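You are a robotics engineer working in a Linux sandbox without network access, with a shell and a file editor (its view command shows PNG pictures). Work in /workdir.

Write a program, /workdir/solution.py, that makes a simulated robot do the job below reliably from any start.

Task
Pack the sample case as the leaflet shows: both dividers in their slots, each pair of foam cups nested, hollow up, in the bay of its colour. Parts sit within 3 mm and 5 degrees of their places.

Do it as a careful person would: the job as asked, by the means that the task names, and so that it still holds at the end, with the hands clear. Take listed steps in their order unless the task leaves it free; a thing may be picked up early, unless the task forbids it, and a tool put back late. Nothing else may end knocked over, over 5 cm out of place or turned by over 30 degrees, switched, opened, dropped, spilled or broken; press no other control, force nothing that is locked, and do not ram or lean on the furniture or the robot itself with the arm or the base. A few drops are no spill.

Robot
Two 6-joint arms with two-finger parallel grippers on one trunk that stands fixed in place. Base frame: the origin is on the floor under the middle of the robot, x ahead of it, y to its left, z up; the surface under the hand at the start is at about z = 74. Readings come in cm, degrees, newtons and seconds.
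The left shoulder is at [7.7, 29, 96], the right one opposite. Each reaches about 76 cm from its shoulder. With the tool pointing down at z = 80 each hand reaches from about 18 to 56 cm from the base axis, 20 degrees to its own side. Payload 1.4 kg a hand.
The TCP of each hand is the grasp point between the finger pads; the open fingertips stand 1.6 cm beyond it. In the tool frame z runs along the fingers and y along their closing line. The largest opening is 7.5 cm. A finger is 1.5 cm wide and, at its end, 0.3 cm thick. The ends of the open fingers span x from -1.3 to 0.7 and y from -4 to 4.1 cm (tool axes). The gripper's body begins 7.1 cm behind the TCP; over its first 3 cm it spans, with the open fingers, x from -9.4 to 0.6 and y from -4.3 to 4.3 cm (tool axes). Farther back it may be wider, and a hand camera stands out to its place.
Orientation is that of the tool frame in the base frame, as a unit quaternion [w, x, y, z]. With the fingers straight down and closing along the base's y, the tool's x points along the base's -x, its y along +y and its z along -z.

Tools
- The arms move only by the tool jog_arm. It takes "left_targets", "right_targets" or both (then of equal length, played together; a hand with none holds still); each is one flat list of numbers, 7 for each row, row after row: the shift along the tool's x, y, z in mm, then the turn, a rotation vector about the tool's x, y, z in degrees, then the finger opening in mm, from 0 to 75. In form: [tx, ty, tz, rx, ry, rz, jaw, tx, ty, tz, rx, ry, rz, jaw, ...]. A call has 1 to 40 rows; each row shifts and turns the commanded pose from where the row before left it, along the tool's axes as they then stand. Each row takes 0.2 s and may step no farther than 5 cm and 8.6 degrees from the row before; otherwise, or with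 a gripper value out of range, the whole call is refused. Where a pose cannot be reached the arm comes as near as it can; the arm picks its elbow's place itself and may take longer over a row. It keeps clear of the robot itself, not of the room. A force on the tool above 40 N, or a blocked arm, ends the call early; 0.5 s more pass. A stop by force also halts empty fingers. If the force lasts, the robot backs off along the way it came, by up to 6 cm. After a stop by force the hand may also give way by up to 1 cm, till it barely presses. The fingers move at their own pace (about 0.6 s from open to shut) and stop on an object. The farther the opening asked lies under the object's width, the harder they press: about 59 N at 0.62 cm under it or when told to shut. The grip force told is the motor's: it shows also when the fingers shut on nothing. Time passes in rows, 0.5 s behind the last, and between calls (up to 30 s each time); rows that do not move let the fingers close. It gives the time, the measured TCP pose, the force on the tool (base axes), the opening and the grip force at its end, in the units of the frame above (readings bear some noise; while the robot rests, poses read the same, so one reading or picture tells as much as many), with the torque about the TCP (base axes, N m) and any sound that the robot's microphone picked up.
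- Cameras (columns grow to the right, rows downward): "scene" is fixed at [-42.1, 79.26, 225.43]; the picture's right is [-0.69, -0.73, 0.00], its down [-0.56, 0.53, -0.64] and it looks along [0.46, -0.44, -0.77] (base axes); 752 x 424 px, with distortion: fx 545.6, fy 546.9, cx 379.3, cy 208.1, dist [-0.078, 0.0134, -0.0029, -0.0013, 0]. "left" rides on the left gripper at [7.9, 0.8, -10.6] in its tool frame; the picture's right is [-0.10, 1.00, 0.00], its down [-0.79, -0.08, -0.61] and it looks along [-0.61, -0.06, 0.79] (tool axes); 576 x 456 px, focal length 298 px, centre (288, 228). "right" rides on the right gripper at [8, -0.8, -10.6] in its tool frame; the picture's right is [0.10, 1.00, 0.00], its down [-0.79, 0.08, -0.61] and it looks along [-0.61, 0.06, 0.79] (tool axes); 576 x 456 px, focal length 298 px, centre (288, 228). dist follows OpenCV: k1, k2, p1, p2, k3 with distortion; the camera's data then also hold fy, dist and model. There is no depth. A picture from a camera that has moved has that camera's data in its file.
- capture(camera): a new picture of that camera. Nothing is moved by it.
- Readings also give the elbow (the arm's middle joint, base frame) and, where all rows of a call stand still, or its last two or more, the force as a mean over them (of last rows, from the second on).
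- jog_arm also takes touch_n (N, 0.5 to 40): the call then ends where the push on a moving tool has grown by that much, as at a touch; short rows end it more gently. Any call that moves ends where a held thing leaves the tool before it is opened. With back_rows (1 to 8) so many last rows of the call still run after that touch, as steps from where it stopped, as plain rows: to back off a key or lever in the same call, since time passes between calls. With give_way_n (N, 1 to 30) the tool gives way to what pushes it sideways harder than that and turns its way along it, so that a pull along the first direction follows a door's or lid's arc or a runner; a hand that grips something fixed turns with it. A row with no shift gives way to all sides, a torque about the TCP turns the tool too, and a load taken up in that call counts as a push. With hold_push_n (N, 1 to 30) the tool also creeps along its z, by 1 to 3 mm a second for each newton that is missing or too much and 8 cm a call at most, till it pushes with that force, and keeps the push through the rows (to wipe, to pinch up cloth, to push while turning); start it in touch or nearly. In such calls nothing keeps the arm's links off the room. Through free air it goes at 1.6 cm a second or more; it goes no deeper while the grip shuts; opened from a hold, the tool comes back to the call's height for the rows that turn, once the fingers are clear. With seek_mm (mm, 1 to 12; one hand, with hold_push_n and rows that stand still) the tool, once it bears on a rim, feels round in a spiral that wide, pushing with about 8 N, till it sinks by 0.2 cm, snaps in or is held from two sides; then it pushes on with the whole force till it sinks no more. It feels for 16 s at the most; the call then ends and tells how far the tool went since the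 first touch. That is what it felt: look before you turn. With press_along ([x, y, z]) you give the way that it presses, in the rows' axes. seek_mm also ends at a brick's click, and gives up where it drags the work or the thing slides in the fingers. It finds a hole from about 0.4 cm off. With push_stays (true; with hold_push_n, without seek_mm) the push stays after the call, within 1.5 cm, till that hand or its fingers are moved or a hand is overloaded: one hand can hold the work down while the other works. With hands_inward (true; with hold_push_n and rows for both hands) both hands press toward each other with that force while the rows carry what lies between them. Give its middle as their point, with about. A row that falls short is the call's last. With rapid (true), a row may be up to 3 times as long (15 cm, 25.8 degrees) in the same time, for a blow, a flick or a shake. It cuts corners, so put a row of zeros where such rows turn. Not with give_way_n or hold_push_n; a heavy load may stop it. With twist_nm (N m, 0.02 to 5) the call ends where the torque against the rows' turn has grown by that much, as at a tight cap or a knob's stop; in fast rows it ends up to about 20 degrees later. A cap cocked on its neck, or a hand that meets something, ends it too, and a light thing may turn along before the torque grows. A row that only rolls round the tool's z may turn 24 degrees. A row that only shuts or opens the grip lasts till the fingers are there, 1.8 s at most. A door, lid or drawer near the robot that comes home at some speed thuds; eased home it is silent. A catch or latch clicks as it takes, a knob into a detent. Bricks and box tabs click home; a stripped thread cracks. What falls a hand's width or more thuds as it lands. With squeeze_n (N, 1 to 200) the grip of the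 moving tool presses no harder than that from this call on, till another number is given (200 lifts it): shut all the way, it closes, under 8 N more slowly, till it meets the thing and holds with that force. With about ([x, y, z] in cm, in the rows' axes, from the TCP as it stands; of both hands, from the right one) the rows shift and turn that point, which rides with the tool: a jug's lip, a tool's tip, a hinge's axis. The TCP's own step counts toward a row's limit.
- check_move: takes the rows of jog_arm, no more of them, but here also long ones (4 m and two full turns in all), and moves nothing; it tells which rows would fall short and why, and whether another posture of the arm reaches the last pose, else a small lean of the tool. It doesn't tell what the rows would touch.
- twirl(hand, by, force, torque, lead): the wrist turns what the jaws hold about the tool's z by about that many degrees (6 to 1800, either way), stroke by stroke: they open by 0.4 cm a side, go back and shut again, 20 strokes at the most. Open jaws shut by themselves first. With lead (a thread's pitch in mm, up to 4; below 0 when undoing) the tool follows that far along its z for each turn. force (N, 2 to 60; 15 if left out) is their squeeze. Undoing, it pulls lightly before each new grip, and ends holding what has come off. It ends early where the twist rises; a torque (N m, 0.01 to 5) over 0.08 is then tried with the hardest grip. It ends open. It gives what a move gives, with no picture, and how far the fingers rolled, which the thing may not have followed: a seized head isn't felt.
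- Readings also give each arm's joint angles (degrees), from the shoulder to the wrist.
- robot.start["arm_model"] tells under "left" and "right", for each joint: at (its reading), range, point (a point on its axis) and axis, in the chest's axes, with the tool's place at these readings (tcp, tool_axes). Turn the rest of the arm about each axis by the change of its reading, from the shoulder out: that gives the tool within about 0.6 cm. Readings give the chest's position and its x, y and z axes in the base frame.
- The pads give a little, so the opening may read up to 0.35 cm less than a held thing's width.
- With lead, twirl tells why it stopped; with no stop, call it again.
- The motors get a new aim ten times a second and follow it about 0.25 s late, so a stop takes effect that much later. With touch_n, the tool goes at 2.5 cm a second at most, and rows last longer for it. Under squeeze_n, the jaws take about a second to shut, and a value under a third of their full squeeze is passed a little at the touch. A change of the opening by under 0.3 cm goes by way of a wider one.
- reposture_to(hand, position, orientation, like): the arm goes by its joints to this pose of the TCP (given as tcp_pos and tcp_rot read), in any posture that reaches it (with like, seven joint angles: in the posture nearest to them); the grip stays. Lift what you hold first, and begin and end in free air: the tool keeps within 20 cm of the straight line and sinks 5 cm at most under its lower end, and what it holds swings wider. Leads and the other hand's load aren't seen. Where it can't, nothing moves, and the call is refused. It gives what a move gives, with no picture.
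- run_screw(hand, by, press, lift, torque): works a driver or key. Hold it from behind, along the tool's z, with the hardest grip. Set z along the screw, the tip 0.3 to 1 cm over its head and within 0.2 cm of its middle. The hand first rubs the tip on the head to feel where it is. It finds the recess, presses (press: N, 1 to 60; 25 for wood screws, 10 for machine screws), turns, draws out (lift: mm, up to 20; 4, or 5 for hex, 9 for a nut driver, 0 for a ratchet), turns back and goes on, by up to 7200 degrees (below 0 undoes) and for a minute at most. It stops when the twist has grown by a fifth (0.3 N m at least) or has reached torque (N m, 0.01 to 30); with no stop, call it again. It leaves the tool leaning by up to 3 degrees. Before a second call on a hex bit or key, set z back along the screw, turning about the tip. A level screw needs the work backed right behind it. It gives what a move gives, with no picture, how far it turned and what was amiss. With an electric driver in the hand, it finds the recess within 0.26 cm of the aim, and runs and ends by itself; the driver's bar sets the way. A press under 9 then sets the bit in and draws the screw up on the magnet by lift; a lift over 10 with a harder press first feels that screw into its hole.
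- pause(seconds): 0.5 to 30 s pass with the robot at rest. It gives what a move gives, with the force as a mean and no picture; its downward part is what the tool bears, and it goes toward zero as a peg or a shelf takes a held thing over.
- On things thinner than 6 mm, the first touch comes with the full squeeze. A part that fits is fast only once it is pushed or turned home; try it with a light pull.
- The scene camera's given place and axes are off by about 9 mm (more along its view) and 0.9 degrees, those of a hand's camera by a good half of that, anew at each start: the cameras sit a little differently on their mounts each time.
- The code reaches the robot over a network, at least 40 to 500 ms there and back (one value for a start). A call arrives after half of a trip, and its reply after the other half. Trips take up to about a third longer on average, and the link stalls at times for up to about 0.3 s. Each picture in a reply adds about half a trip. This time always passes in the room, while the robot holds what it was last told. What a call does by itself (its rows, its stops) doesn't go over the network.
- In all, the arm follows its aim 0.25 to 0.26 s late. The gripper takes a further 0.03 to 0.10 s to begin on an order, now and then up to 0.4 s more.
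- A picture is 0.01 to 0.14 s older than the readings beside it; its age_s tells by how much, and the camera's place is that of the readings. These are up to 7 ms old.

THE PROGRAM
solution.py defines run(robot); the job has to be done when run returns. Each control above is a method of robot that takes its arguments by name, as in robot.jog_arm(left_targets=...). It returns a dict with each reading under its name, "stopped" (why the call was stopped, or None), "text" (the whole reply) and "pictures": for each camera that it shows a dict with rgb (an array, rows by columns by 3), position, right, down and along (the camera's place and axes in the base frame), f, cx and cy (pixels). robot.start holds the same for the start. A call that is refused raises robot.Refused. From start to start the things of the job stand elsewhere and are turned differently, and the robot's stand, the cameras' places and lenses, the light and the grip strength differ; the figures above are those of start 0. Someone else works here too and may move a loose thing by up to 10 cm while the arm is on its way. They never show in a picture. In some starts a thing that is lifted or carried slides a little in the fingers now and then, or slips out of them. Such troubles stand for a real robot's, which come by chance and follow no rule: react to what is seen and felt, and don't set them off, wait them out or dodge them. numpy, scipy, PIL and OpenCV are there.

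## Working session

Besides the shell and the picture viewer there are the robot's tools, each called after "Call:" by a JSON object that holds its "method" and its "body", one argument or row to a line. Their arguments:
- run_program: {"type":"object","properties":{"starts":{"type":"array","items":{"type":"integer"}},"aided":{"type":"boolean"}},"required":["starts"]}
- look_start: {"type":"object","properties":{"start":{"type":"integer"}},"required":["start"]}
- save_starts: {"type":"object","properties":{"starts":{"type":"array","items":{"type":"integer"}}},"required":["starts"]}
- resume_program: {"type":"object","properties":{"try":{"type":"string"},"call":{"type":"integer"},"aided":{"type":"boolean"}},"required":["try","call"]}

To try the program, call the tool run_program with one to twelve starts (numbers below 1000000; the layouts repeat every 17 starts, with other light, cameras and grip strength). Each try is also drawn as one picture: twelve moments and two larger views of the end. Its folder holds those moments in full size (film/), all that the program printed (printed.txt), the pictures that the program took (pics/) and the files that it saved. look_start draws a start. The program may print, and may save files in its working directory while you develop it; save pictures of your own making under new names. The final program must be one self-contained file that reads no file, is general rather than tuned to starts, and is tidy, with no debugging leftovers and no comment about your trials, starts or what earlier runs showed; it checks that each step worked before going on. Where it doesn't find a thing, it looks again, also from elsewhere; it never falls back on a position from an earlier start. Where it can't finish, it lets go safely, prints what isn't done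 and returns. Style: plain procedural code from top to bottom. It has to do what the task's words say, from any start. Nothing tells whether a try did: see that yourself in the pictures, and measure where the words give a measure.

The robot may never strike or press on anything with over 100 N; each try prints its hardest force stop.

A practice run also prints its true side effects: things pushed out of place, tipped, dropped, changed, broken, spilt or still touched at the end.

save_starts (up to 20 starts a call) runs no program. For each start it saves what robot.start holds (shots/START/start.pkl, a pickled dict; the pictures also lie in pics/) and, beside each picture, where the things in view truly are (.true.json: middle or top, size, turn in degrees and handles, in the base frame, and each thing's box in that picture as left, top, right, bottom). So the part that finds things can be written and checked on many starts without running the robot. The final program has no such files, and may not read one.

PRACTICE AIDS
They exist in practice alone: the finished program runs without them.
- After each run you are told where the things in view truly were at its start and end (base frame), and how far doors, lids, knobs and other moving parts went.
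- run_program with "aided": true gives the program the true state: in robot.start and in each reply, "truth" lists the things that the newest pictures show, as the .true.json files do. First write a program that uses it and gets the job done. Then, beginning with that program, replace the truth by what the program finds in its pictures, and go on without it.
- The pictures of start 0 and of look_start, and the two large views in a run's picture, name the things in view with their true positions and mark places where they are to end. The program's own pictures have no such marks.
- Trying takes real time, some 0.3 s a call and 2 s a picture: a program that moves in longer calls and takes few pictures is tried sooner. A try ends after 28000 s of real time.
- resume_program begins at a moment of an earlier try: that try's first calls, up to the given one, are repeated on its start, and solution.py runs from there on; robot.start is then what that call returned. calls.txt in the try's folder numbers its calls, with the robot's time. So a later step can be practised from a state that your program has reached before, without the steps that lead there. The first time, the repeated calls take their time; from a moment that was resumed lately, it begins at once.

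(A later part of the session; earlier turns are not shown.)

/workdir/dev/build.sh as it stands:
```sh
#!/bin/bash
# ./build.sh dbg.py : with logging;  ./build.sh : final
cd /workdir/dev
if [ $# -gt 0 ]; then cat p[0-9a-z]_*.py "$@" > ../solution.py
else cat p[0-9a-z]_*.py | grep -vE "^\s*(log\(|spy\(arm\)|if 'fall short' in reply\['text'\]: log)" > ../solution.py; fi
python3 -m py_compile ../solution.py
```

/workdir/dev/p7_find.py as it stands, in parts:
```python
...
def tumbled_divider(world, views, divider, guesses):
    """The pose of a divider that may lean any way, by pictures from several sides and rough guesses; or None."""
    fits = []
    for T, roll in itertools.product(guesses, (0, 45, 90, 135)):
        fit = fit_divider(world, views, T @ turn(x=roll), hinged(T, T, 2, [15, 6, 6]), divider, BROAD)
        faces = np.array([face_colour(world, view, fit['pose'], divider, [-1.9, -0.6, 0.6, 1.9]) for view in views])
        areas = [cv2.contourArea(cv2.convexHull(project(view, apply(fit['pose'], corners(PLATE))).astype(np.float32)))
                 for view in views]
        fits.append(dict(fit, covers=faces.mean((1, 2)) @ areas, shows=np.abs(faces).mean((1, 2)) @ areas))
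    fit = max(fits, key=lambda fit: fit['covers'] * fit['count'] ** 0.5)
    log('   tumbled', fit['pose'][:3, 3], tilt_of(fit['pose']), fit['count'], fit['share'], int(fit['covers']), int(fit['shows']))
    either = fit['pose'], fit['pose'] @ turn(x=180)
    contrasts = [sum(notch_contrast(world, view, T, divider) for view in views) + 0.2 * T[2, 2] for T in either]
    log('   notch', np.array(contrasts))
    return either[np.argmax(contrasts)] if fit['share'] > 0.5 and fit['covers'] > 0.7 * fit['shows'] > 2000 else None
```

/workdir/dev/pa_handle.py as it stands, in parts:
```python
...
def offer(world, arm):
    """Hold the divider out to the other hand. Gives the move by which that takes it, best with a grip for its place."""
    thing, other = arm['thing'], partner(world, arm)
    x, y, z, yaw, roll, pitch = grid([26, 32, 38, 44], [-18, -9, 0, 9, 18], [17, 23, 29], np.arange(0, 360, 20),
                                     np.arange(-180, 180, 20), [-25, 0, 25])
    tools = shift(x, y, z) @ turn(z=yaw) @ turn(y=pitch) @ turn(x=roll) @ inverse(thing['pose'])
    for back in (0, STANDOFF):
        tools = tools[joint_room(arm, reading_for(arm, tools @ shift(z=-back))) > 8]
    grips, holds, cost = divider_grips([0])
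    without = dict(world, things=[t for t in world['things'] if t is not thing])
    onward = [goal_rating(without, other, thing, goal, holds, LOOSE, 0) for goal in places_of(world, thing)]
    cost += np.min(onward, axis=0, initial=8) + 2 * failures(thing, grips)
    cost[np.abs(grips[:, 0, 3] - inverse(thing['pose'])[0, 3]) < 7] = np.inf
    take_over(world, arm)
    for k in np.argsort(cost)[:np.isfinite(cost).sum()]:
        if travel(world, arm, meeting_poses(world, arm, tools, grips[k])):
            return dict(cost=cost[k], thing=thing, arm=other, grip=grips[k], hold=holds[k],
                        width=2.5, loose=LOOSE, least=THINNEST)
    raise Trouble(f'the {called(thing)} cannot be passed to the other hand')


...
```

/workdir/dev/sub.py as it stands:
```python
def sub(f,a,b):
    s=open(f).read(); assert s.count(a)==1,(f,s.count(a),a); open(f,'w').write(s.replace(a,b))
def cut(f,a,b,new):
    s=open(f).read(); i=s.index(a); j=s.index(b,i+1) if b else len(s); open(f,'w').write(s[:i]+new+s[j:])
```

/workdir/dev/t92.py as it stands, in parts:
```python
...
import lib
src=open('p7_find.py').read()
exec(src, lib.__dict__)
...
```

Call:
{"method": "run_program", "body": {
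  "starts": [132,133,134,135,136,137,138,139,140,141,142,143],
  "aided": true
}}

```text
start 132: the program ran to its end; ended at 657 s after 411 calls; force stops 0; side effects: none; picture: runs/032_start132/film.png
truly, at the start (base frame, cm): slotted divider middle [31.2, 5.5, 77.0], turned -90.0 degrees; slotted divider middle [27.7, 5.5, 77.0], turned -90.0 degrees; foam cup middle [49.0, 25.5, 76.6], turned -90.0 degrees; foam cup middle [35.0, -14.5, 76.6], turned -10.0 degrees; foam cup middle [54.8, -35.6, 76.6], turned 102.0 degrees; foam cup middle [29.4, 38.4, 76.6], turned 85.0 degrees; foam cup middle [49.0, -14.5, 76.6], turned 4.0 degrees; foam cup middle [35.0, 25.5, 76.6], turned 84.0 degrees; foam cup middle [54.1, 44.7, 76.6], turned -24.0 degrees; foam cup middle [39.8, -29.1, 76.6], turned -102.0 degrees; sample case board middle [42.0, 5.5, 75.1], turned -90.0 degrees; sample case middle [46.0, 5.5, 77.3], turned -90.0 degrees
truly, at the end (base frame, cm): slotted divider middle [46.0, 5.5, 77.4], turned -90.0 degrees; slotted divider middle [46.0, 5.6, 77.4], turned 0.0 degrees; foam cup middle [49.0, 25.5, 76.6], turned -90.0 degrees; foam cup middle [35.0, -14.5, 76.6], turned -10.0 degrees; foam cup middle [54.8, -35.6, 76.6], turned 102.0 degrees; foam cup middle [29.4, 38.4, 76.6], turned 85.0 degrees; foam cup middle [49.0, -14.5, 76.6], turned 4.0 degrees; foam cup middle [35.0, 25.5, 76.6], turned 84.0 degrees; foam cup middle [54.1, 44.7, 76.6], turned -24.0 degrees; foam cup middle [39.8, -29.1, 76.6], turned -102.0 degrees; sample case middle [46.0, 5.5, 77.3], turned -90.0 degrees; sample case board middle [42.0, 5.5, 75.1], turned -90.0 degrees; sample case leaflet middle [75.9, 6.9, 87.3], turned -101.0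 degrees
Trouble: an arm did not get where it was sent (the held thing left the tool)
Trouble: the blue divider does not go into its slots
The case is packed.

start 133: the program ran to its end; ended at 458 s after 246 calls; force stops 0; side effects: none; picture: runs/032_start133/film.png
truly, at the start (base frame, cm): slotted divider middle [21.2, 5.5, 77.0], turned -90.0 degrees; slotted divider middle [17.7, 5.5, 77.0], turned -90.0 degrees; foam cup middle [41.0, 25.5, 76.6], turned 150.0 degrees; foam cup middle [25.0, -14.5, 76.6], turned -10.0 degrees; foam cup middle [47.4, -33.4, 76.6], turned -78.0 degrees; foam cup middle [21.1, 48.2, 76.6], turned 12.0 degrees; foam cup middle [41.1, -17.1, 76.6], turned 96.0 degrees; foam cup middle [25.0, 25.5, 76.6], turned 84.0 degrees; foam cup middle [42.2, 41.6, 76.6], turned -37.0 degrees; foam cup middle [21.5, -32.5, 76.6], turned 135.0 degrees; sample case middle [36.0, 5.5, 77.3], turned -90.0 degrees; sample case board middle [32.0, 5.5, 75.1], turned -90.0 degrees; sample case leaflet middle [64.0, -3.2, 87.3], turned -80.0 degrees
truly, at the end (base frame, cm): slotted divider middle [36.0, 5.5, 77.4], turned 90.0 degrees; slotted divider middle [35.9, 5.5, 77.4], turned -180.0 degrees; foam cup middle [41.0, 25.5, 76.6], turned 150.0 degrees; foam cup middle [25.0, -14.5, 76.6], turned -10.0 degrees; foam cup middle [47.4, -33.4, 76.6], turned -78.0 degrees; foam cup middle [21.1, 48.2, 76.6], turned 12.0 degrees; foam cup middle [41.1, -17.1, 76.6], turned 96.0 degrees; foam cup middle [25.0, 25.5, 76.6], turned 84.0 degrees; foam cup middle [42.2, 41.6, 76.6], turned -37.0 degrees; foam cup middle [21.5, -32.5, 76.6], turned 135.0 degrees; sample case middle [36.0, 5.5, 77.3], turned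 -90.0 degrees; sample case board middle [32.0, 5.5, 75.1], turned -90.0 degrees; sample case leaflet middle [64.0, -3.2, 87.3], turned -80.0 degrees
Trouble: an arm did not get where it was sent (the held thing left the tool)
The case is packed.

start 134: the program ran to its end; ended at 393 s after 242 calls; force stops 0; side effects: none; picture: runs/032_start134/film.png
truly, at the start (base frame, cm): slotted divider middle [26.2, 5.5, 77.0], turned -90.0 degrees; slotted divider middle [22.7, 5.5, 77.0], turned -90.0 degrees; foam cup middle [49.9, 30.9, 76.6], turned 81.0 degrees; foam cup middle [30.0, -14.5, 76.6], turned -10.0 degrees; foam cup middle [46.0, -34.0, 76.6], turned -57.0 degrees; foam cup middle [22.6, 40.0, 76.6], turned 163.0 degrees; foam cup middle [44.0, -14.5, 76.6], turned 4.0 degrees; foam cup middle [32.7, 24.5, 76.6], turned -86.0 degrees; foam cup middle [48.0, 47.5, 76.6], turned 138.0 degrees; foam cup middle [26.6, -31.8, 76.6], turned -120.0 degrees; sample case middle [41.0, 5.5, 77.3], turned -90.0 degrees; sample case board middle [37.0, 5.5, 75.1], turned -90.0 degrees
truly, at the end (base frame, cm): slotted divider middle [41.0, 5.6, 77.4], turned -90.0 degrees; slotted divider middle [41.0, 5.6, 77.4], turned 0.0 degrees; foam cup middle [49.9, 30.9, 76.6], turned 81.0 degrees; foam cup middle [30.0, -14.5, 76.6], turned -10.0 degrees; foam cup middle [46.0, -34.0, 76.6], turned -57.0 degrees; foam cup middle [22.6, 40.0, 76.6], turned 163.0 degrees; foam cup middle [44.0, -14.5, 76.6], turned 4.0 degrees; foam cup middle [32.7, 24.5, 76.6], turned -86.0 degrees; foam cup middle [48.0, 47.5, 76.6], turned 138.0 degrees; foam cup middle [26.6, -31.8, 76.6], turned -120.0 degrees; sample case middle [41.0,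 5.5, 77.3], turned -90.0 degrees; sample case board middle [37.0, 5.5, 75.1], turned -90.0 degrees; sample case leaflet middle [70.1, -4.9, 87.3], turned -97.0 degrees
Trouble: an arm did not get where it was sent (the held thing left the tool)
The case is packed.

start 135: the program ran to its end; ended at 2007 s after 852 calls; force stops 0; side effects: samples upper on the floor; picture: runs/032_start135/film.png
truly, at the start (base frame, cm): slotted divider middle [31.2, 0.5, 77.0], turned -90.0 degrees; slotted divider middle [27.7, 0.5, 77.0], turned -90.0 degrees; foam cup middle [47.7, 19.8, 76.6], turned -169.0 degrees; foam cup middle [35.0, -19.5, 76.6], turned -10.0 degrees; foam cup middle [57.5, -35.5, 76.6], turned 35.0 degrees; foam cup middle [35.2, 36.6, 76.6], turned 34.0 degrees; foam cup middle [54.1, -18.5, 76.6], turned -81.0 degrees; foam cup middle [35.0, 20.5, 76.6], turned 84.0 degrees; foam cup middle [54.9, 37.6, 76.6], turned 16.0 degrees; foam cup middle [33.4, -42.3, 76.6], turned -33.0 degrees; sample case middle [46.0, 0.5, 77.3], turned -90.0 degrees; sample case board middle [42.0, 0.5, 75.1], turned -90.0 degrees
truly, at the end (base frame, cm): slotted divider middle [46.1, 0.5, 77.4], turned -90.0 degrees; slotted divider middle [32.4, 7.7, 0.1], turned 167.0 degrees; foam cup middle [47.7, 19.8, 76.6], turned -170.0 degrees; foam cup middle [35.0, -19.5, 76.6], turned -10.0 degrees; foam cup middle [57.5, -35.5, 76.6], turned 35.0 degrees; foam cup middle [35.2, 36.6, 76.6], turned 34.0 degrees; foam cup middle [54.1, -18.5, 76.6], turned -81.0 degrees; foam cup middle [35.0, 20.5, 76.6], turned 84.0 degrees; foam cup middle [54.9, 37.6, 76.6], turned 16.0 degrees; foam cup middle [33.4, -42.3, 76.6], turned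 -34.0 degrees; sample case middle [46.0, 0.5, 77.3], turned -90.0 degrees; sample case board middle [42.0, 0.5, 75.1], turned -90.0 degrees; sample case leaflet middle [75.7, 1.4, 87.3], turned -93.0 degrees
Trouble: the blue divider cannot be made out in the fingers
Trouble: an arm did not get where it was sent (the held thing left the tool)
Trouble: a yellow divider is not to be seen
Trouble: a yellow divider is not to be seen
Trouble: a yellow divider is not to be seen
Trouble: a yellow divider is not to be seen
Trouble: a yellow divider is not to be seen
Trouble: a yellow divider is not to be seen
Stopped: a yellow divider is not to be seen. Not packed: yellow divider, black cup, black cup, pink cup, pink cup, beige cup, beige cup, white cup, white cup

start 136: the program ran to its end; ended at 442 s after 305 calls; force stops 0; side effects: none; picture: runs/032_start136/film.png
truly, at the start (base frame, cm): slotted divider middle [31.2, -4.5, 77.0], turned -90.0 degrees; slotted divider middle [27.7, -4.5, 77.0], turned -90.0 degrees; foam cup middle [49.1, 20.0, 76.6], turned 113.0 degrees; foam cup middle [33.1, -23.6, 76.6], turned 96.0 degrees; foam cup middle [52.4, -46.6, 76.6], turned -177.0 degrees; foam cup middle [34.4, 39.7, 76.3], turned 89.0 degrees; foam cup middle [49.0, -24.5, 76.6], turned 4.0 degrees; foam cup middle [28.3, 22.9, 76.6], turned -103.0 degrees; foam cup middle [52.3, 36.9, 76.6], turned -85.0 degrees; foam cup middle [32.1, -38.7, 76.6], turned -110.0 degrees; sample case board middle [42.0, -4.5, 75.1], turned -90.0 degrees; sample case middle [46.0, -4.5, 77.3], turned -90.0 degrees
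truly, at the end (base frame, cm): slotted divider middle [46.0, -4.4, 77.4], turned -90.0 degrees; slotted divider middle [46.0, -4.4, 77.4], turned -180.0 degrees; foam cup middle [49.1, 20.0, 76.6], turned 113.0 degrees; foam cup middle [33.1, -23.6, 76.6], turned 96.0 degrees; foam cup middle [52.4, -46.6, 76.6], turned -177.0 degrees; foam cup middle [34.4, 39.7, 76.3], turned 89.0 degrees; foam cup middle [49.0, -24.5, 76.6], turned 4.0 degrees; foam cup middle [28.3, 22.9, 76.6], turned -103.0 degrees; foam cup middle [52.3, 36.9, 76.6], turned -85.0 degrees; foam cup middle [32.1, -38.7, 76.6], turned -110.0 degrees; sample case middle [46.0, -4.5, 77.3], turned -90.0 degrees; sample case board middle [42.0, -4.5, 75.1], turned -90.0 degrees; sample case leaflet middle [75.1, -13.5, 87.3], turned -87.0 degrees
Trouble: an arm did not get where it was sent (the held thing left the tool)
Trouble: the blue divider does not go into its slots
The case is packed.

start 137: the program ran to its end; ended at 416 s after 263 calls; force stops 0; side effects: none; picture: runs/032_start137/film.png
truly, at the start (base frame, cm): slotted divider middle [26.2, -9.5, 77.0], turned -90.0 degrees; slotted divider middle [22.7, -9.5, 77.0], turned -90.0 degrees; foam cup middle [44.0, 10.5, 76.6], turned -90.0 degrees; foam cup middle [28.8, -36.2, 76.6], turned -57.0 degrees; foam cup middle [47.6, -47.2, 76.6], turned -154.0 degrees; foam cup middle [28.2, 25.6, 76.6], turned -144.0 degrees; foam cup middle [44.0, -29.5, 76.6], turned 4.0 degrees; foam cup middle [30.0, 10.5, 76.6], turned 84.0 degrees; foam cup middle [47.2, 29.9, 76.6], turned -157.0 degrees; foam cup middle [28.6, -53.6, 76.3], turned 158.0 degrees; sample case board middle [37.0, -9.5, 75.1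], turned -90.0 degrees; sample case middle [41.0, -9.5, 77.3], turned -90.0 degrees; sample case leaflet middle [70.0, -16.1, 87.3], turned -86.0 degrees
truly, at the end (base frame, cm): slotted divider middle [41.0, -9.4, 77.4], turned -90.0 degrees; slotted divider middle [40.9, -9.5, 77.4], turned -180.0 degrees; foam cup middle [44.0, 10.5, 76.6], turned -90.0 degrees; foam cup middle [28.8, -36.2, 76.6], turned -56.0 degrees; foam cup middle [47.6, -47.2, 76.6], turned -154.0 degrees; foam cup middle [28.2, 25.6, 76.6], turned -144.0 degrees; foam cup middle [44.0, -29.5, 76.6], turned 4.0 degrees; foam cup middle [30.0, 10.5, 76.6], turned 84.0 degrees; foam cup middle [47.2, 29.9, 76.6], turned -157.0 degrees; foam cup middle [28.6, -53.6, 76.3], turned 158.0 degrees; sample case middle [41.0, -9.5, 77.3], turned -90.0 degrees; sample case board middle [37.0, -9.5, 75.1], turned -90.0 degrees; sample case leaflet middle [70.0, -16.1, 87.3], turned -86.0 degrees
Trouble: an arm did not get where it was sent (the held thing left the tool)
The case is packed.

start 138: the program ran to its end; ended at 1659 s after 751 calls; force stops 0; side effects: samples upper on the floor; picture: runs/032_start138/film.png
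truly, at the start (base frame, cm): slotted divider middle [26.2, 10.5, 77.0], turned -90.0 degrees; slotted divider middle [22.7, 10.5, 77.0], turned -90.0 degrees; foam cup middle [44.0, 30.5, 76.6], turned -90.0 degrees; foam cup middle [30.0, -9.5, 76.6], turned -10.0 degrees; foam cup middle [48.8, -28.0, 76.6], turned 171.0 degrees; foam cup middle [26.3, 47.9, 76.6], turned 20.0 degrees; foam cup middle [50.1, -14.9, 76.6], turned -172.0 degrees; foam cup middle [28.3, 32.9, 76.6], turned 156.0 degrees; foam cup middle [47.4, 46.6, 76.6], turned -155.0 degrees; foam cup middle [28.7, -31.9, 76.6], turned -169.0 degrees; sample case middle [41.0, 10.5, 77.3], turned -90.0 degrees; sample case board middle [37.0, 10.5, 75.1], turned -90.0 degrees; sample case leaflet middle [70.1, 3.4, 87.3], turned -83.0 degrees
truly, at the end (base frame, cm): slotted divider middle [41.0, 10.6, 77.4], turned -90.0 degrees; foam cup middle [44.0, 30.5, 76.6], turned -90.0 degrees; foam cup middle [30.0, -9.5, 76.6], turned -10.0 degrees; foam cup middle [48.8, -28.0, 76.6], turned 171.0 degrees; foam cup middle [26.3, 47.9, 76.6], turned 20.0 degrees; foam cup middle [50.1, -14.9, 76.6], turned -172.0 degrees; foam cup middle [28.3, 32.9, 76.6], turned 156.0 degrees; foam cup middle [47.4, 46.6, 76.6], turned -155.0 degrees; foam cup middle [28.7, -31.9, 76.6], turned -169.0 degrees; sample case middle [41.0, 10.5, 77.3], turned -90.0 degrees; sample case board middle [37.0, 10.5, 75.1], turned -90.0 degrees; sample case leaflet middle [70.1, 3.4, 87.3], turned -83.0 degrees
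Trouble: an arm did not get where it was sent (the held thing left the tool)
Trouble: a yellow divider is not to be seen
Trouble: a yellow divider is not to be seen
Trouble: a yellow divider is not to be seen
Trouble: a yellow divider is not to be seen
Trouble: a yellow divider is not to be seen
Trouble: a yellow divider is not to be seen
Stopped: a yellow divider is not to be seen. Not packed: yellow divider, black cup, black cup, pink cup, pink cup, beige cup, beige cup, white cup, white cup

start 139: the program ran to its end; ended at 406 s after 225 calls; force stops 0; side effects: none; picture: runs/032_start139/film.png
truly, at the start (base frame, cm): slotted divider middle [36.2, 10.5, 77.0], turned -90.0 degrees; slotted divider middle [32.7, 10.5, 77.0], turned -90.0 degrees; foam cup middle [54.0, 30.5, 76.6], turned -90.0 degrees; foam cup middle [40.0, -9.5, 76.6], turned -10.0 degrees; foam cup middle [56.7, -31.5, 76.6], turned 46.0 degrees; foam cup middle [35.0, 50.1, 76.6], turned -153.0 degrees; foam cup middle [54.0, -9.5, 76.6], turned 4.0 degrees; foam cup middle [40.0, 30.5, 76.6], turned 84.0 degrees; foam cup middle [50.8, 52.6, 76.6], turned -84.0 degrees; foam cup middle [40.4, -27.6, 76.6], turned 89.0 degrees; sample case board middle [47.0, 10.5, 75.1], turned -90.0 degrees; sample case middle [51.0, 10.5, 77.3], turned -90.0 degrees; sample case leaflet middle [75.7, 21.0, 87.3], turned -89.0 degrees
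truly, at the end (base frame, cm): slotted divider middle [51.1, 10.5, 77.4], turned -90.0 degrees; slotted divider middle [51.0, 10.5, 77.4], turned 0.0 degrees; foam cup middle [54.0, 30.5, 76.6], turned -90.0 degrees; foam cup middle [40.0, -9.5, 76.6], turned -10.0 degrees; foam cup middle [56.7, -31.5, 76.6], turned 46.0 degrees; foam cup middle [35.0, 50.1, 76.6], turned -153.0 degrees; foam cup middle [54.0, -9.5, 76.6], turned 4.0 degrees; foam cup middle [40.0, 30.5, 76.6], turned 84.0 degrees; foam cup middle [50.8, 52.6, 76.6], turned -84.0 degrees; foam cup middle [40.4, -27.6, 76.6], turned 89.0 degrees; sample case middle [51.0, 10.5, 77.3], turned -90.0 degrees; sample case board middle [47.0, 10.5, 75.1], turned -90.0 degrees; sample case leaflet middle [75.7, 21.0, 87.3], turned -89.0 degrees
Trouble: an arm did not get where it was sent (the held thing left the tool)
The case is packed.

start 140: the program ran to its end; ended at 460 s after 323 calls; force stops 0; side effects: none; picture: runs/032_start140/film.png
truly, at the start (base frame, cm): slotted divider middle [31.2, 5.5, 77.0], turned -90.0 degrees; slotted divider middle [27.7, 5.5, 77.0], turned -90.0 degrees; foam cup middle [49.0, 25.5, 76.6], turned -90.0 degrees; foam cup middle [35.0, -14.5, 76.6], turned -10.0 degrees; foam cup middle [52.7, -29.7, 76.6], turned -120.0 degrees; foam cup middle [28.1, 41.4, 76.6], turned -78.0 degrees; foam cup middle [49.0, -14.5, 76.6], turned 4.0 degrees; foam cup middle [31.8, 28.8, 76.6], turned -2.0 degrees; foam cup middle [51.6, 38.3, 76.6], turned -160.0 degrees; foam cup middle [35.0, -28.0, 76.6], turned 131.0 degrees; sample case board middle [42.0, 5.5, 75.1], turned -90.0 degrees; sample case middle [46.0, 5.5, 77.3], turned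 -90.0 degrees; sample case leaflet middle [70.3, 11.5, 87.3], turned -88.0 degrees
truly, at the end (base frame, cm): slotted divider middle [45.9, 5.6, 77.4], turned -90.0 degrees; slotted divider middle [46.0, 5.5, 77.4], turned 0.0 degrees; foam cup middle [49.0, 25.5, 76.6], turned -90.0 degrees; foam cup middle [35.0, -14.5, 76.6], turned -10.0 degrees; foam cup middle [52.7, -29.7, 76.6], turned -120.0 degrees; foam cup middle [28.1, 41.4, 76.6], turned -78.0 degrees; foam cup middle [49.0, -14.5, 76.6], turned 4.0 degrees; foam cup middle [31.8, 28.8, 76.6], turned -2.0 degrees; foam cup middle [51.6, 38.3, 76.6], turned -160.0 degrees; foam cup middle [35.0, -28.0, 76.6], turned 131.0 degrees; sample case middle [46.0, 5.5, 77.3], turned -90.0 degrees; sample case board middle [42.0, 5.5, 75.1], turned -90.0 degrees; sample case leaflet middle [70.3, 11.5, 87.3], turned -88.0 degrees
Trouble: an arm did not get where it was sent (the held thing left the tool)
Trouble: the blue divider does not go into its slots
The case is packed.

start 141: the program ran to its end; ended at 347 s after 217 calls; force stops 0; side effects: none; picture: runs/032_start141/film.png
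truly, at the start (base frame, cm): slotted divider middle [21.2, 5.5, 77.0], turned -90.0 degrees; slotted divider middle [17.7, 5.5, 77.0], turned -90.0 degrees; foam cup middle [39.0, 25.5, 76.6], turned -90.0 degrees; foam cup middle [25.0, -14.5, 76.6], turned -10.0 degrees; foam cup middle [42.1, -30.1, 76.6], turned 178.0 degrees; foam cup middle [22.8, 41.8, 76.6], turned -14.0 degrees; foam cup middle [39.7, -17.6, 76.6], turned 103.0 degrees; foam cup middle [25.0, 25.5, 76.6], turned 84.0 degrees; foam cup middle [46.4, 38.9, 76.6], turned 113.0 degrees; foam cup middle [20.3, -34.2, 76.6], turned -37.0 degrees; sample case middle [36.0, 5.5, 77.3], turned -90.0 degrees; sample case board middle [32.0, 5.5, 75.1], turned -90.0 degrees; sample case leaflet middle [61.7, -4.0, 87.3], turned -95.0 degrees
truly, at the end (base frame, cm): slotted divider middle [36.1, 5.6, 77.4], turned -90.0 degrees; slotted divider middle [20.3, 4.5, 76.3], turned -90.0 degrees; foam cup middle [39.0, 25.5, 76.6], turned -90.0 degrees; foam cup middle [42.1, -30.1, 76.6], turned 178.0 degrees; foam cup middle [22.8, 41.8, 76.6], turned -14.0 degrees; foam cup middle [39.7, -17.6, 76.6], turned 103.0 degrees; foam cup middle [25.0, 25.5, 76.6], turned 84.0 degrees; foam cup middle [46.4, 38.9, 76.6], turned 113.0 degrees; foam cup middle [20.3, -34.2, 76.6], turned -37.0 degrees; sample case middle [36.0, 5.5, 77.3], turned -90.0 degrees; sample case board middle [32.0, 5.5, 75.1], turned -90.0 degrees; sample case leaflet middle [61.7, -4.0, 87.3], turned -95.0 degrees
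Trouble: an arm did not get where it was sent (the held thing left the tool)
Trouble: there is no grip for a yellow divider
Trouble: there is no grip for a yellow divider
Trouble: there is no grip for a yellow divider
Trouble: there is no grip for a yellow divider
Trouble: there is no grip for a yellow divider
Trouble: there is no grip for a yellow divider
Stopped: there is no grip for a yellow divider. Not packed: yellow divider, black cup, black cup, pink cup, pink cup, beige cup, beige cup, white cup, white cup

start 142: the program ran to its end; ended at 230 s after 145 calls; force stops 0; side effects: none; picture: runs/032_start142/film.png
truly, at the start (base frame, cm): slotted divider middle [26.2, 0.5, 77.0], turned -90.0 degrees; slotted divider middle [22.7, 0.5, 77.0], turned -90.0 degrees; foam cup middle [44.8, 26.7, 76.6], turned -59.0 degrees; foam cup middle [30.0, -19.5, 76.6], turned -10.0 degrees; foam cup middle [48.9, -33.3, 76.6], turned 117.0 degrees; foam cup middle [24.0, 35.0, 76.6], turned 127.0 degrees; foam cup middle [44.0, -19.5, 76.6], turned 4.0 degrees; foam cup middle [30.0, 20.5, 76.6], turned 84.0 degrees; foam cup middle [41.0, 44.4, 76.4], turned 88.0 degrees; foam cup middle [30.2, -37.5, 76.6], turned 73.0 degrees; sample case middle [41.0, 0.5, 77.3], turned -90.0 degrees; sample case board middle [37.0, 0.5, 75.1], turned -90.0 degrees; sample case leaflet middle [69.6, -7.6, 87.3], turned -94.0 degrees
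truly, at the end (base frame, cm): slotted divider middle [27.2, 0.5, 77.9], turned -90.0 degrees; slotted divider middle [22.7, 0.5, 77.0], turned -90.0 degrees; foam cup middle [44.8, 26.7, 76.6], turned -59.0 degrees; foam cup middle [30.0, -19.5, 76.6], turned -10.0 degrees; foam cup middle [48.9, -33.3, 76.6], turned 117.0 degrees; foam cup middle [24.0, 35.0, 76.6], turned 127.0 degrees; foam cup middle [44.0, -19.5, 76.6], turned 4.0 degrees; foam cup middle [30.0, 20.5, 76.6], turned 84.0 degrees; foam cup middle [41.0, 44.4, 76.4], turned 88.0 degrees; foam cup middle [30.2, -37.5, 76.6], turned 73.0 degrees; sample case middle [41.0, 0.5, 77.3], turned -90.0 degrees; sample case board middle [37.0, 0.5, 75.1], turned -90.0 degrees; sample case leaflet middle [69.6, -7.6, 87.3], turned -94.0 degrees
Trouble: an arm did not get where it was sent (the held thing left the tool)
Trouble: there is no grip for a blue divider
Trouble: there is no grip for a blue divider
Trouble: there is no grip for a blue divider
Trouble: there is no grip for a blue divider
Trouble: there is no grip for a blue divider
Trouble: there is no grip for a blue divider
Stopped: there is no grip for a blue divider. Not packed: blue divider, yellow divider, black cup, black cup, pink cup, pink cup, beige cup, beige cup, white cup, white cup

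start 143: the program ran to its end; ended at 489 s after 318 calls; force stops 0; side effects: none; picture: runs/032_start143/film.png
truly, at the start (base frame, cm): slotted divider middle [26.2, 5.5, 77.0], turned -90.0 degrees; slotted divider middle [22.7, 5.5, 77.0], turned -90.0 degrees; foam cup middle [45.2, 29.0, 76.6], turned -37.0 degrees; foam cup middle [30.0, -14.5, 76.6], turned -10.0 degrees; foam cup middle [48.4, -34.8, 76.6], turned 95.0 degrees; foam cup middle [28.7, 40.7, 76.6], turned 141.0 degrees; foam cup middle [47.2, -15.4, 76.6], turned -1.0 degrees; foam cup middle [30.0, 25.5, 76.6], turned 84.0 degrees; foam cup middle [48.7, 43.2, 76.6], turned 9.0 degrees; foam cup middle [22.4, -27.5, 76.6], turned -173.0 degrees; sample case middle [41.0, 5.5, 77.3], turned -90.0 degrees; sample case board middle [37.0, 5.5, 75.1], turned -90.0 degrees; sample case leaflet middle [70.0, 3.6, 87.3], turned -79.0 degrees
truly, at the end (base frame, cm): slotted divider middle [41.0, 5.5, 77.4], turned 90.0 degrees; slotted divider middle [41.0, 5.5, 77.4], turned 0.0 degrees; foam cup middle [45.2, 29.0, 76.6], turned -37.0 degrees; foam cup middle [30.0, -14.5, 76.6], turned -10.0 degrees; foam cup middle [48.4, -34.8, 76.6], turned 95.0 degrees; foam cup middle [28.7, 40.7, 76.6], turned 141.0 degrees; foam cup middle [47.2, -15.4, 76.6], turned -1.0 degrees; foam cup middle [30.0, 25.5, 76.6], turned 84.0 degrees; foam cup middle [48.7, 43.2, 76.6], turned 9.0 degrees; foam cup middle [22.4, -27.5, 76.6], turned -173.0 degrees; sample case middle [41.0, 5.5, 77.3], turned -90.0 degrees; sample case board middle [37.0, 5.5, 75.1], turned -90.0 degrees; sample case leaflet middle [70.0, 3.6, 87.3], turned -79.0 degrees
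Trouble: an arm did not get where it was sent (the held thing left the tool)
The case is packed.
```

```bash
cd /workdir/runs; for s in 135 138 141 142; do echo "=== $s"; grep -v '^\[view' 032_start$s/log.txt | grep -n -B6 -A14 DROPPED | cut -c1-190; done
```

```text
=== 135
131-move yellow divider left 0.28 1.5
132-   resting yellow [-0.18 -0.03  0.   -0.04 -0.01 -0.04] 94 1.0 True
133-   resting yellow [ 0.04  0.02 -0.03 -0.01 -0.    0.06] 80 1.0 True
134-   at grip [ 0.04 -0.03 -0.02 -0.1   0.07  0.2 ] 0.27
135-   held yellow [ 0.01  0.04  0.    0.   -0.01  0.57] 22 1.0 True 1 width 0.27
136-   deliver [ inf 0.03]
137:DROPPED yellow 18.32 [35.47  0.56 14.84] 131.04
138-TROUBLE an arm did not get where it was sent (the held thing left the tool)
139-   case [ 0.08  0.09 -0.03 -0.03  0.21  0.26] 564 0.94 0.85 1
140-INSPECT blue divider 0 True [-0.05 -0.05] [0. 0. 0. 0. 0. 0.]
141-   noticed beige 0.15 [ 53.62 -18.38  -0.07] 0.01
142-   noticed black 0.15 [47.06 19.93 -0.01] 0.0
143-   noticed white 0.45 [54.45 38.01 -0.25] 0.02
144-   noticed beige 0.11 [ 53.49 -18.38  -0.07] 0.01
145-   noticed black 0.17 [46.94 19.95 -0.01] 0.01
146-   noticed beige 0.18 [34.27 20.7  -0.05] 0.01
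147-   noticed white 0.12 [54.33 38.01 -0.25] 0.02
148-   noticed beige 0.09 [34.22 20.74 -0.01] 0.01
149-   noticed pink 0.35 [34.43 37.02 -0.12] 0.03
150-   noticed beige 0.29 [34.47 20.62 -0.05] 0.01
151-   noticed black 0.18 [ 34.35 -19.4    0.05] 0.01
=== 138
70-move yellow divider left 0.0 1.5
71-   resting yellow [-0.1  -0.03 -0.01 -0.01 -0.   -0.21] 78 1.0 True
72-   resting yellow [ 0.01  0.   -0.   -0.01 -0.    0.17] 59 0.87 True
73-   at grip [ 0.02  0.03  0.    0.2   0.14 -0.01] 0.28
74-   held yellow [-0.   -0.06  0.   -0.   -0.   -0.27] 24 1.0 True 1 width 0.27
75-   deliver [inf  0.]
76:DROPPED yellow 13.54 [23.54 10.45 14.74] 99.88
77-TROUBLE an arm did not get where it was sent (the held thing left the tool)
78-   case [ 0.01  0.13 -0.03  0.06  0.37  0.22] 552 0.95 0.92 1
79-INSPECT blue divider 0 True [-0.05 -0.05] [0. 0. 0. 0. 0. 0.]
80-   noticed black 0.37 [42.94 30.62  0.04] 0.01
81-   noticed beige 0.39 [ 49.25 -14.79  -0.07] 0.01
82-   noticed white 0.78 [46.52 47.19 -0.36] 0.03
83-   noticed black 0.16 [28.83 -9.42  0.01] 0.01
84-   noticed black 0.11 [42.8  30.61  0.05] 0.01
85-   noticed beige 0.42 [ 49.04 -14.86  -0.11] 0.02
86-   noticed beige 0.17 [27.12 33.06  0.04] 0.01
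87-   noticed pink 0.55 [ 47.92 -28.24  -0.35] 0.02
88-   noticed black 0.13 [28.9  -9.33 -0.08] 0.01
89-   noticed black 0.06 [42.79 30.7   0.03] 0.01
90-   noticed beige 0.13 [27.11 33.14  0.  ] 0.02
=== 141
87-   resting yellow [-0.12  0.23 -0.07  0.07  0.12  0.22] 68 0.92 True
88-   resting yellow [-0.15 -0.03  0.01 -0.03  0.   -0.22] 67 0.92 True
89-   at grip [ 0.43  0.03 -0.02  0.05 -1.29 -0.64] 0.46
90-   eased [-0.03 -0.1  -0.06 -0.25 -0.16  0.08] 0.31
91-   held yellow [ 0.02 -0.04  0.   -0.   -0.   -0.71] 23 1.0 True 1 width 0.26
92-   deliver [inf  0.]
93:DROPPED yellow 16.46 [25.48  5.38 14.8 ] 112.31
94-TROUBLE an arm did not get where it was sent (the held thing left the tool)
95-   case [0.04 0.12 0.   0.03 0.41 0.28] 535 0.98 0.96 1
96-INSPECT blue divider 0 True [-0.05 -0.05] [0. 0. 0. 0. 0. 0.]
97-   noticed black 0.22 [40.57 25.55  0.01] 0.01
98-   noticed beige 0.35 [ 41.29 -17.6    0.02] 0.01
99-   noticed white 0.32 [48.12 39.18 -0.22] 0.0
100-   noticed beige 0.29 [26.38 25.66 -0.05] 0.02
101-   noticed pink 0.33 [24.22 42.2  -0.23] 0.0
102-   case [-0.25 -0.01 -0.06 -0.2   0.06 -0.09] 532 0.95 0.91 1
103-   case [-0.07 -0.23 -0.05 -0.14 -0.28 -0.36] 207 1.0 0.96 1
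104-   case [-0.07 -0.09 -0.05  0.06 -0.24 -0.32] 462 0.87 0.74 1
105-   tumbled [21.88  4.59  1.67] 130.09 361 0.75 19398 24549
106-   notch [0.   5.38]
107-   noticed yellow [21.88  4.59  1.67] 89.99 49.91
=== 142
39-move blue divider left 0.05 1.5
40-   resting blue [-0.13 -0.   -0.02 -0.01 -0.01 -0.01] 76 0.95 True
41-   resting blue [-0.07  0.   -0.01 -0.15 -0.01 -0.05] 82 0.83 True
42-   at grip [ 0.05 -0.03 -0.02 -0.16 -0.06 -0.03] 0.27
43-   held blue [-0.03 -0.05  0.   -0.03 -0.11 -0.32] 58 0.95 True 1 width 0.26
44-   deliver [0.05  inf]
45:DROPPED blue 13.17 [26.25  0.35 14.84] 90.87
46-TROUBLE an arm did not get where it was sent (the held thing left the tool)
47-   case [-0.08  0.   -0.02  0.01  0.14  0.11] 532 1.0 0.99 1
48-   noticed beige 0.42 [ 43.03 -19.53  -0.11] 0.02
49-   noticed black 0.48 [43.45 26.69 -0.01] 0.01
50-   noticed beige 0.35 [ 42.73 -19.64  -0.18] 0.02
51-   noticed beige 0.03 [28.5  20.43  0.03] 0.02
52-   noticed black 0.12 [ 28.66 -19.61   0.02] 0.0
53-   noticed black 0.2 [43.28 26.71 -0.05] 0.01
54-   case [-0.29 -0.06  0.01 -0.01  0.15 -0.16] 466 1.0 0.98 1
55-   case [-0.13  0.08 -0.02 -0.02  0.03 -0.17] 193 1.0 0.96 1
56-   case [-0.04 -0.05 -0.01  0.04 -0.11 -0.14] 479 0.92 0.85 1
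57-   tumbled [26.08  0.38  3.14] 30.08 333 0.95 17845 17845
58-   notch [4.96 0.13]
59-   noticed blue [26.08  0.38  3.14] 90.4 30.08
```

```bash
cd /workdir/runs; for s in 132 133 134 136 137 139 140 143; do echo "=== $s"; grep -v '^\[view' 032_start$s/log.txt | sed -n '/DROPPED/,$p' | grep -vE '^   case|noticed (black|pink|beige|white)|fallen' | head -24 | cut -c1-170; done
```

```text
=== 132
DROPPED blue 13.46 [31.49  5.78 14.72] 90.92
TROUBLE an arm did not get where it was sent (the held thing left the tool)
   tumbled [30.52  5.77  3.06] 174.94 320 0.91 7814 11447
   notch [0.36 3.96]
   tumbled [27.46  5.03 -2.85] 165.14 131 0.47 -5142 7000
   notch [0.14 0.41]
   tumbled [30.38 11.83  3.55] 5.23 202 0.59 7041 15900
   notch [0.4  0.02]
   tumbled [30.44  9.28  3.32] 5.13 224 0.67 4362 10175
   notch [ 0.38 -0.07]
   tumbled [31.33 11.24  1.55] 157.71 88 0.31 1322 8102
   notch [0.  1.3]
   CHECK left hand would fall short: row 16, 17, 18, 19, 20, 21 (row 16: the arm would meet the robot's body; short by 0.4 cm and 5.0 degrees; another posture  [-54.13 -3
   CHECK left hand would fall short: row 16, 17, 18, 19, 20, 21 (row 16: the arm would meet the robot's body; short by 0.5 cm and 6.0 degrees; another posture  [-54.13 -3
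   tumbled [14.84 39.54  2.71] 164.59 57 0.26 -10652 13139
   notch [-0.16  0.26]
   tumbled [ 5.9  48.1   1.74] 173.01 33 0.15 -7683 8108
   notch [-0.07  0.34]
   tumbled [30.81  5.82  2.98] 4.34 149 0.39 11158 17046
   notch [3.57 0.24]
   tumbled [30.87  6.    2.77] 2.71 105 0.28 10903 16872
   notch [3.02 0.18]
   tumbled [30.52  5.77  3.08] 174.87 283 0.92 10070 12166
   notch [0.29 3.21]
=== 133
DROPPED blue 27.3 [36.26  5.38 14.88] 89.85
TROUBLE an arm did not get where it was sent (the held thing left the tool)
   tumbled [37.34  3.45  3.14] 89.44 371 0.72 34526 34526
   notch [6.12 0.16]
   noticed blue [37.34  3.45  3.14] 75.68 89.44
   measured blue divider [(np.int64(105), np.float64(0.71))]
INSPECT blue divider 0 False [3.38 4.1 ] [  1.11  -2.11   0.47  -9.03  89.51 -11.36]
   lifting [inf inf 0.  inf inf 0.4]
move blue divider left 0.0 5.4
   resting blue [-0.04 -0.14 -0.07 -0.28 -0.02 -0.2 ] 67 0.96 True
   resting blue [ 0.1   0.06  0.05 -0.03  0.03  0.14] 65 0.93 True
   at grip [ 0.05 -0.09  0.19 -0.25 -0.15 -0.22] 4.32
   held blue [ 0.01  0.01  0.07 -0.   -0.28 -0.23] 49 0.96 True 1 width 4.32
   deliver [inf inf]
   deliver []
   deliver [inf inf]
   deliver []
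   meeting 3.43 17 17 26.24
   held blue [-0.12  0.02  0.15 -0.23 -4.38  0.09] 50 0.96 True 1 width 4.32
move blue divider right 0.29 2.5
   resting blue [ 0.06 -0.18  0.15  0.47 -0.2  -0.01] 88 0.97 True
   resting blue [ 0.05 -0.15  0.16  0.16 -0.02 -0.02] 78 0.98 True
   at grip [ 0.01  0.04 -0.   -0.21 -0.11  0.02] 0.25
   deliver [ inf 0.04]
=== 134
DROPPED blue 16.39 [29.78  5.48 14.9 ] 89.85
TROUBLE an arm did not get where it was sent (the held thing left the tool)
   tumbled [26.62  5.44  2.22] 0.09 328 0.97 6735 10497
   notch [4.26 0.66]
   tumbled [26.62  5.44  2.21] 0.06 337 0.96 8213 10508
   notch [4.27 0.42]
   noticed blue [26.62  5.44  2.21] 90.02 0.06
move blue divider left 1.69 1.5
   resting blue [-0.01  0.06 -0.02 -0.01 -0.   -0.06] 111 0.99 True
   resting blue [-0.08 -0.03 -0.02 -0.03 -0.03 -0.14] 94 0.96 True
   at grip [ 0.04 -0.05  0.05 -0.11  0.1  -0.  ] 0.24
   held blue [-0.02  0.01  0.    0.04  0.   -0.47] 39 0.8 True 1 width 0.24
   deliver [ 0. inf]
   held blue [ 0.02 -0.04 -0.   -0.01 -0.    0.5 ] 42 0.84 True 1 width 0.24
   held blue [-0.02  0.06 -0.05 -0.33  0.32 -0.64] 136 0.88 True 1 width 0.24
   held blue [ 0.04 -0.07 -0.05  0.21 -0.59  0.58] 144 0.84 True 1 width 0.24
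   at 4.85 miss 0.31 [-0.15  0.09  0.04 -0.38  0.24 -0.68] tool [-0.02  0.01 -0.01  0.07 -0.03 -0.04]
   held blue [-0.05  0.01  0.04  0.06  0.38 -0.39] 149 0.88 True 1 width 0.24
   at 4.85 miss 0.32 [ 0.15  0.1  -0.12  0.32  0.08  0.64] tool [-0.02  0.01 -0.05  0.04  0.   -0.04]
   held blue [ 0.05 -0.   -0.02 -0.01 -0.11  0.41] 142 0.85 True 1 width 0.24
   at 4.85 miss 0.16 [-0.08  0.09 -0.03  0.08  0.15 -0.24] tool [-0.03  0.02 -0.02  0.08  0.16  0.15]
   held blue [ 0.   -0.02 -0.01 -0.13 -0.03 -0.09] 153 0.91 True 1 width 0.24
   at 4.85 miss 0.19 [-0.01 -0.12  0.16 -0.32 -0.23 -0.18] tool [ 0.02  0.01  0.07 -0.24 -0.01 -0.08]
   held blue [-0.03  0.02  0.01  0.11  0.11 -0.28] 145 0.86 True 1 width 0.24
=== 136
DROPPED blue 23.22 [45.21 -4.84 14.78] 89.26
TROUBLE an arm did not get where it was sent (the held thing left the tool)
   tumbled [44.74 -3.06  3.06] 89.73 363 0.7 32201 32201
   notch [5.2  0.12]
   noticed blue [44.74 -3.06  3.06] 100.61 89.73
   measured blue divider [(np.int64(128), np.float64(0.74))]
INSPECT blue divider 0 False [3.42 1.48] [-1.67  1.7   0.39 11.41 89.42  8.23]
   lifting [ inf  inf 1.66  inf  inf 0.  ]
move blue divider right 0.0 5.4
   resting blue [ 0.05 -0.27 -0.08  0.3   0.02 -0.18] 101 0.86 True
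   resting blue [-0.16  0.21  0.06  0.38 -0.05  0.18] 79 0.83 True
   at grip [-0.07  0.08 -0.08 -0.02 -0.04  0.21] 4.34
   held blue [ 0.15 -0.12 -0.13  0.22  0.27  0.02] 61 0.82 True 1 width 4.34
   deliver [inf inf]
   deliver []
   deliver [inf inf]
   deliver []
   meeting 6.56 198 193 29.41
   held blue [ 0.07  0.08  0.03  0.71 -0.11 -0.03] 55 0.96 True 1 width 4.34
move blue divider left 0.91 2.5
   resting blue [-0.03  0.03 -0.04 -0.06  0.41 -0.06] 79 0.81 True
   resting blue [ 0.04 -0.02 -0.03 -0.16  0.34 -0.28] 86 0.89 True
   at grip [-0.11  0.02 -0.   -0.18 -0.06  0.  ] 0.28
   deliver [0.16  inf]
=== 137
DROPPED blue 12.3 [26.42 -9.39 14.86] 89.76
TROUBLE an arm did not get where it was sent (the held thing left the tool)
   tumbled [26.4  -9.46  2.24] 4.37 242 0.69 6311 9741
   notch [4.02 1.07]
   tumbled [25.73 -9.43  2.45] 22.81 235 0.67 -2740 14721
   notch [2.76 0.02]
   tumbled [27.4  -9.38  1.17] 135.02 151 0.4 2319 13468
   notch [1.36 1.85]
   tumbled [ 26.4  -12.7    2.24] 3.93 164 0.44 4264 11979
   notch [0.37 0.  ]
   tumbled [26.57 -9.47  2.23] 0.04 361 0.95 9872 13552
   notch [3.49 0.11]
   noticed blue [26.57 -9.47  2.23] 89.66 0.04
move blue divider right 0.25 1.5
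   resting blue [-0.05 -0.23 -0.02 -0.01 -0.07  0.14] 104 0.91 True
   resting blue [-0.04  0.05 -0.02  0.   -0.01  0.04] 91 0.91 True
   at grip [-0.11 -0.   -0.02  0.04  0.11  0.1 ] 0.28
   held blue [ 0.02 -0.12  0.   -0.01  0.01 -0.34] 50 0.94 True 1 width 0.28
   deliver [ 0. inf]
   held blue [-0.04 -0.01 -0.    0.01  0.01  0.06] 37 0.74 True 1 width 0.28
   held blue [ 0.05 -0.03 -0.03  0.08  0.12 -0.08] 131 0.81 True 4 width 0.28
   held blue [-0.    0.02 -0.05  0.15 -0.01  0.01] 158 0.92 True 1 width 0.28
   at 4.85 miss 0.09 [ 0.04 -0.03 -0.06 -0.06 -0.02 -0.17] tool [ 0.01  0.03 -0.04 -0.05  0.04 -0.06]
   held blue [-0.    0.02  0.03  0.01  0.2   0.08] 140 0.88 True 1 width 0.28
=== 139
DROPPED yellow 12.41 [32.71 10.33 14.74] 90.17
TROUBLE an arm did not get where it was sent (the held thing left the tool)
INSPECT blue divider 0 True [-0.05 -0.05] [0. 0. 0. 0. 0. 0.]
   tumbled [63.74 25.25  1.69] 1.78 60 0.2 -8531 9697
   notch [0.42 0.44]
   tumbled [32.72 10.61  2.24] 0.17 329 0.94 9548 10317
   notch [ 3.57 -0.04]
   noticed yellow [32.72 10.61  2.24] 90.46 0.17
move yellow divider left 0.5 1.5
   resting yellow [-0.07 -0.01 -0.   -0.04  0.05 -0.2 ] 128 1.0 True
   resting yellow [-0.08 -0.11 -0.02 -0.02  0.04 -0.15] 110 0.98 True
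   at grip [ 0.04 -0.   -0.02 -0.13  0.09  0.12] 0.26
   held yellow [ 0.06 -0.05  0.   -0.02 -0.   -0.08] 44 0.96 True 1 width 0.26
   deliver [inf  0.]
   held yellow [-0.01  0.06  0.   -0.04 -0.01 -0.11] 39 0.85 True 1 width 0.26
   held yellow [ 0.06  0.03 -0.01 -0.33 -0.11 -0.13] 116 0.79 True 3 width 0.26
   held yellow [-0.04 -0.02  0.    0.44 -0.01 -0.14] 142 0.85 True 1 width 0.26
   at 4.85 miss 0.18 [ 0.13  0.1  -0.01 -0.23 -0.13  0.05] tool [ 0.02 -0.01  0.01  0.17 -0.13 -0.14]
   held yellow [ 0.01  0.   -0.01 -0.11 -0.04  0.16] 139 0.84 True 1 width 0.26
   at 4.85 miss 0.07 [ 0.02  0.04  0.01  0.19 -0.03  0.05] tool [-0.01 -0.06 -0.02  0.11 -0.02  0.08]
   held yellow [ 0.02  0.03  0.03 -0.06  0.09 -0.11] 134 0.88 True 1 width 0.26
   at 3.8 miss 0.09 [ 0.06 -0.01  0.07  0.02 -0.14  0.06] tool [ 0.09  0.05  0.03 -0.04 -0.14  0.03]
   held yellow [ 0.02 -0.03 -0.07  0.21 -0.11  0.2 ] 117 0.96 True 1 width 0.26
   at 1.8 miss 0.11 [ 0.   -0.08 -0.01 -0.11  0.19 -0.11] tool [ 0.01 -0.02 -0.03  0.01  0.32  0.18]
=== 140
DROPPED blue 8.74 [31.92  5.04 10.88] 89.79
TROUBLE an arm did not get where it was sent (the held thing left the tool)
   tumbled [32.05  5.16  2.25] 179.86 358 0.93 8484 11875
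   notch [0.13 4.31]
   noticed blue [32.05  5.16  2.25] 89.97 0.14
move blue divider right 0.66 1.5
   resting blue [-0.2  -0.09 -0.04 -0.    0.15 -0.25] 126 0.98 True
   resting blue [ 0.    0.03 -0.01  0.1  -0.02 -0.08] 120 0.94 True
   at grip [-0.01 -0.07 -0.06 -0.13  0.24  0.1 ] 0.24
   held blue [-0.08 -0.06 -0.    0.01  0.   -0.04] 48 1.0 True 1 width 0.24
   deliver [0.01  inf]
   held blue [ 0.02 -0.04 -0.    0.01 -0.01  0.02] 42 0.88 True 1 width 0.24
   held blue [ 0.   -0.02 -0.03  0.06  0.02  0.04] 149 0.94 True 1 width 0.24
   held blue [-0.01  0.02 -0.02 -0.09 -0.12 -0.07] 163 0.97 True 1 width 0.24
   at 4.85 miss 0.18 [ 0.12 -0.03 -0.01  0.17  0.09 -0.24] tool [ 0.02  0.08  0.05  0.06 -0.02 -0.21]
   held blue [0.02 0.03 0.01 0.23 0.07 0.07] 161 0.96 True 1 width 0.24
   at 4.85 miss 0.19 [-0.01  0.14  0.16  0.21 -0.21 -0.14] tool [ 0.05  0.03  0.04  0.17  0.06 -0.08]
   held blue [ 0.02 -0.01  0.   -0.15  0.01 -0.06] 161 0.96 True 1 width 0.24
   at 4.85 miss 0.17 [-0.09  0.02 -0.12 -0.24  0.21  0.23] tool [ 0.   -0.02 -0.01 -0.18  0.03 -0.02]
   held blue [-0.03 -0.03 -0.04  0.11  0.   -0.  ] 162 0.96 True 1 width 0.24
   at 4.85 miss 0.13 [ 0.09  0.02  0.04  0.12 -0.09 -0.15] tool [ 0.04  0.01  0.01  0.15 -0.01 -0.05]
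   held blue [ 0.05  0.08  0.05 -0.17  0.14  0.1 ] 161 0.95 True 1 width 0.24
   at 4.85 miss 0.2 [-0.1  -0.13 -0.05 -0.16  0.31 -0.16] tool [-0.04 -0.07  0.04 -0.03  0.08 -0.12]
   held blue [-0.06 -0.04  0.01 -0.04 -0.27 -0.09] 161 0.96 True 1 width 0.24
=== 143
DROPPED blue 17.48 [33.34  6.07 15.12] 90.27
TROUBLE an arm did not get where it was sent (the held thing left the tool)
   tumbled [34.14  3.97  3.15] 90.06 296 0.74 38541 38541
   notch [0.12 5.57]
   noticed blue [34.14  3.97  3.15] 78.1 89.94
   measured blue divider [(np.int64(100), np.float64(0.7))]
INSPECT unseen blue divider
   measured blue divider [(np.int64(100), np.float64(0.58))]
INSPECT unseen blue divider
   measured blue divider [(np.int64(99), np.float64(0.68))]
INSPECT unseen blue divider
   tumbled [33.96  3.89  3.17] 90.96 385 0.82 34186 34186
   notch [5.46 0.17]
   noticed blue [33.96  3.89  3.17] 77.77 90.96
   measured blue divider [(np.int64(90), np.float64(0.68))]
INSPECT unseen blue divider
   measured blue divider [(np.int64(118), np.float64(0.67))]
INSPECT unseen blue divider
   measured blue divider [(np.int64(100), np.float64(0.7))]
INSPECT unseen blue divider
   tumbled [33.97  3.91  3.18] 88.19 423 0.82 34269 34269
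   notch [0.16 5.42]
   noticed blue [33.97  3.91  3.18] 77.59 91.81
   measured blue divider [(np.int64(89), np.float64(0.69))]
```

```bash
cd /workdir/dev; for s in 135 138; do sed -n '/DROPPED/,$p' ../runs/032_start$s/log.txt | grep -c '^move'; done
cat > /tmp/ed.py <<'EOF'
from sub import *
sub('p7_find.py',"if fit['share'] > 0.5 and fit['covers'] > 0.7 * fit['shows'] > 2000 else None","if fit['share'] * fit['covers'] > 0.42 * fit['shows'] > 1200 else None")
sub('pa_handle.py','''"""Hold the divider out to the other hand. Gives the move by which that takes it, best with a grip for its place."""''','''"""Hold the divider out to the other hand. Gives the move by which that one takes it."""''')
EOF
PYTHONPATH=. python3 /tmp/ed.py; ./build.sh; awk 'length>120{print FILENAME": "FNR": "length}' ../solution.py; grep -nE 'log\(|spy\(|truth|open\(' ../solution.py; wc -l ../solution.py; python3 -m pyflakes ../solution.py 2>/dev/null; mkdir -p ../tmp/dev_bak12; cp p*.py ../tmp/dev_bak12/; cp ../solution.py ../tmp/solution_033.py
```

```text
0
0
491:    return np.concatenate([0.5 * np.log(c[..., :1] + 20), 1.5 * c[..., 1:] / (c[..., :1] + 30)], axis=-1)
2083 ../solution.py
```

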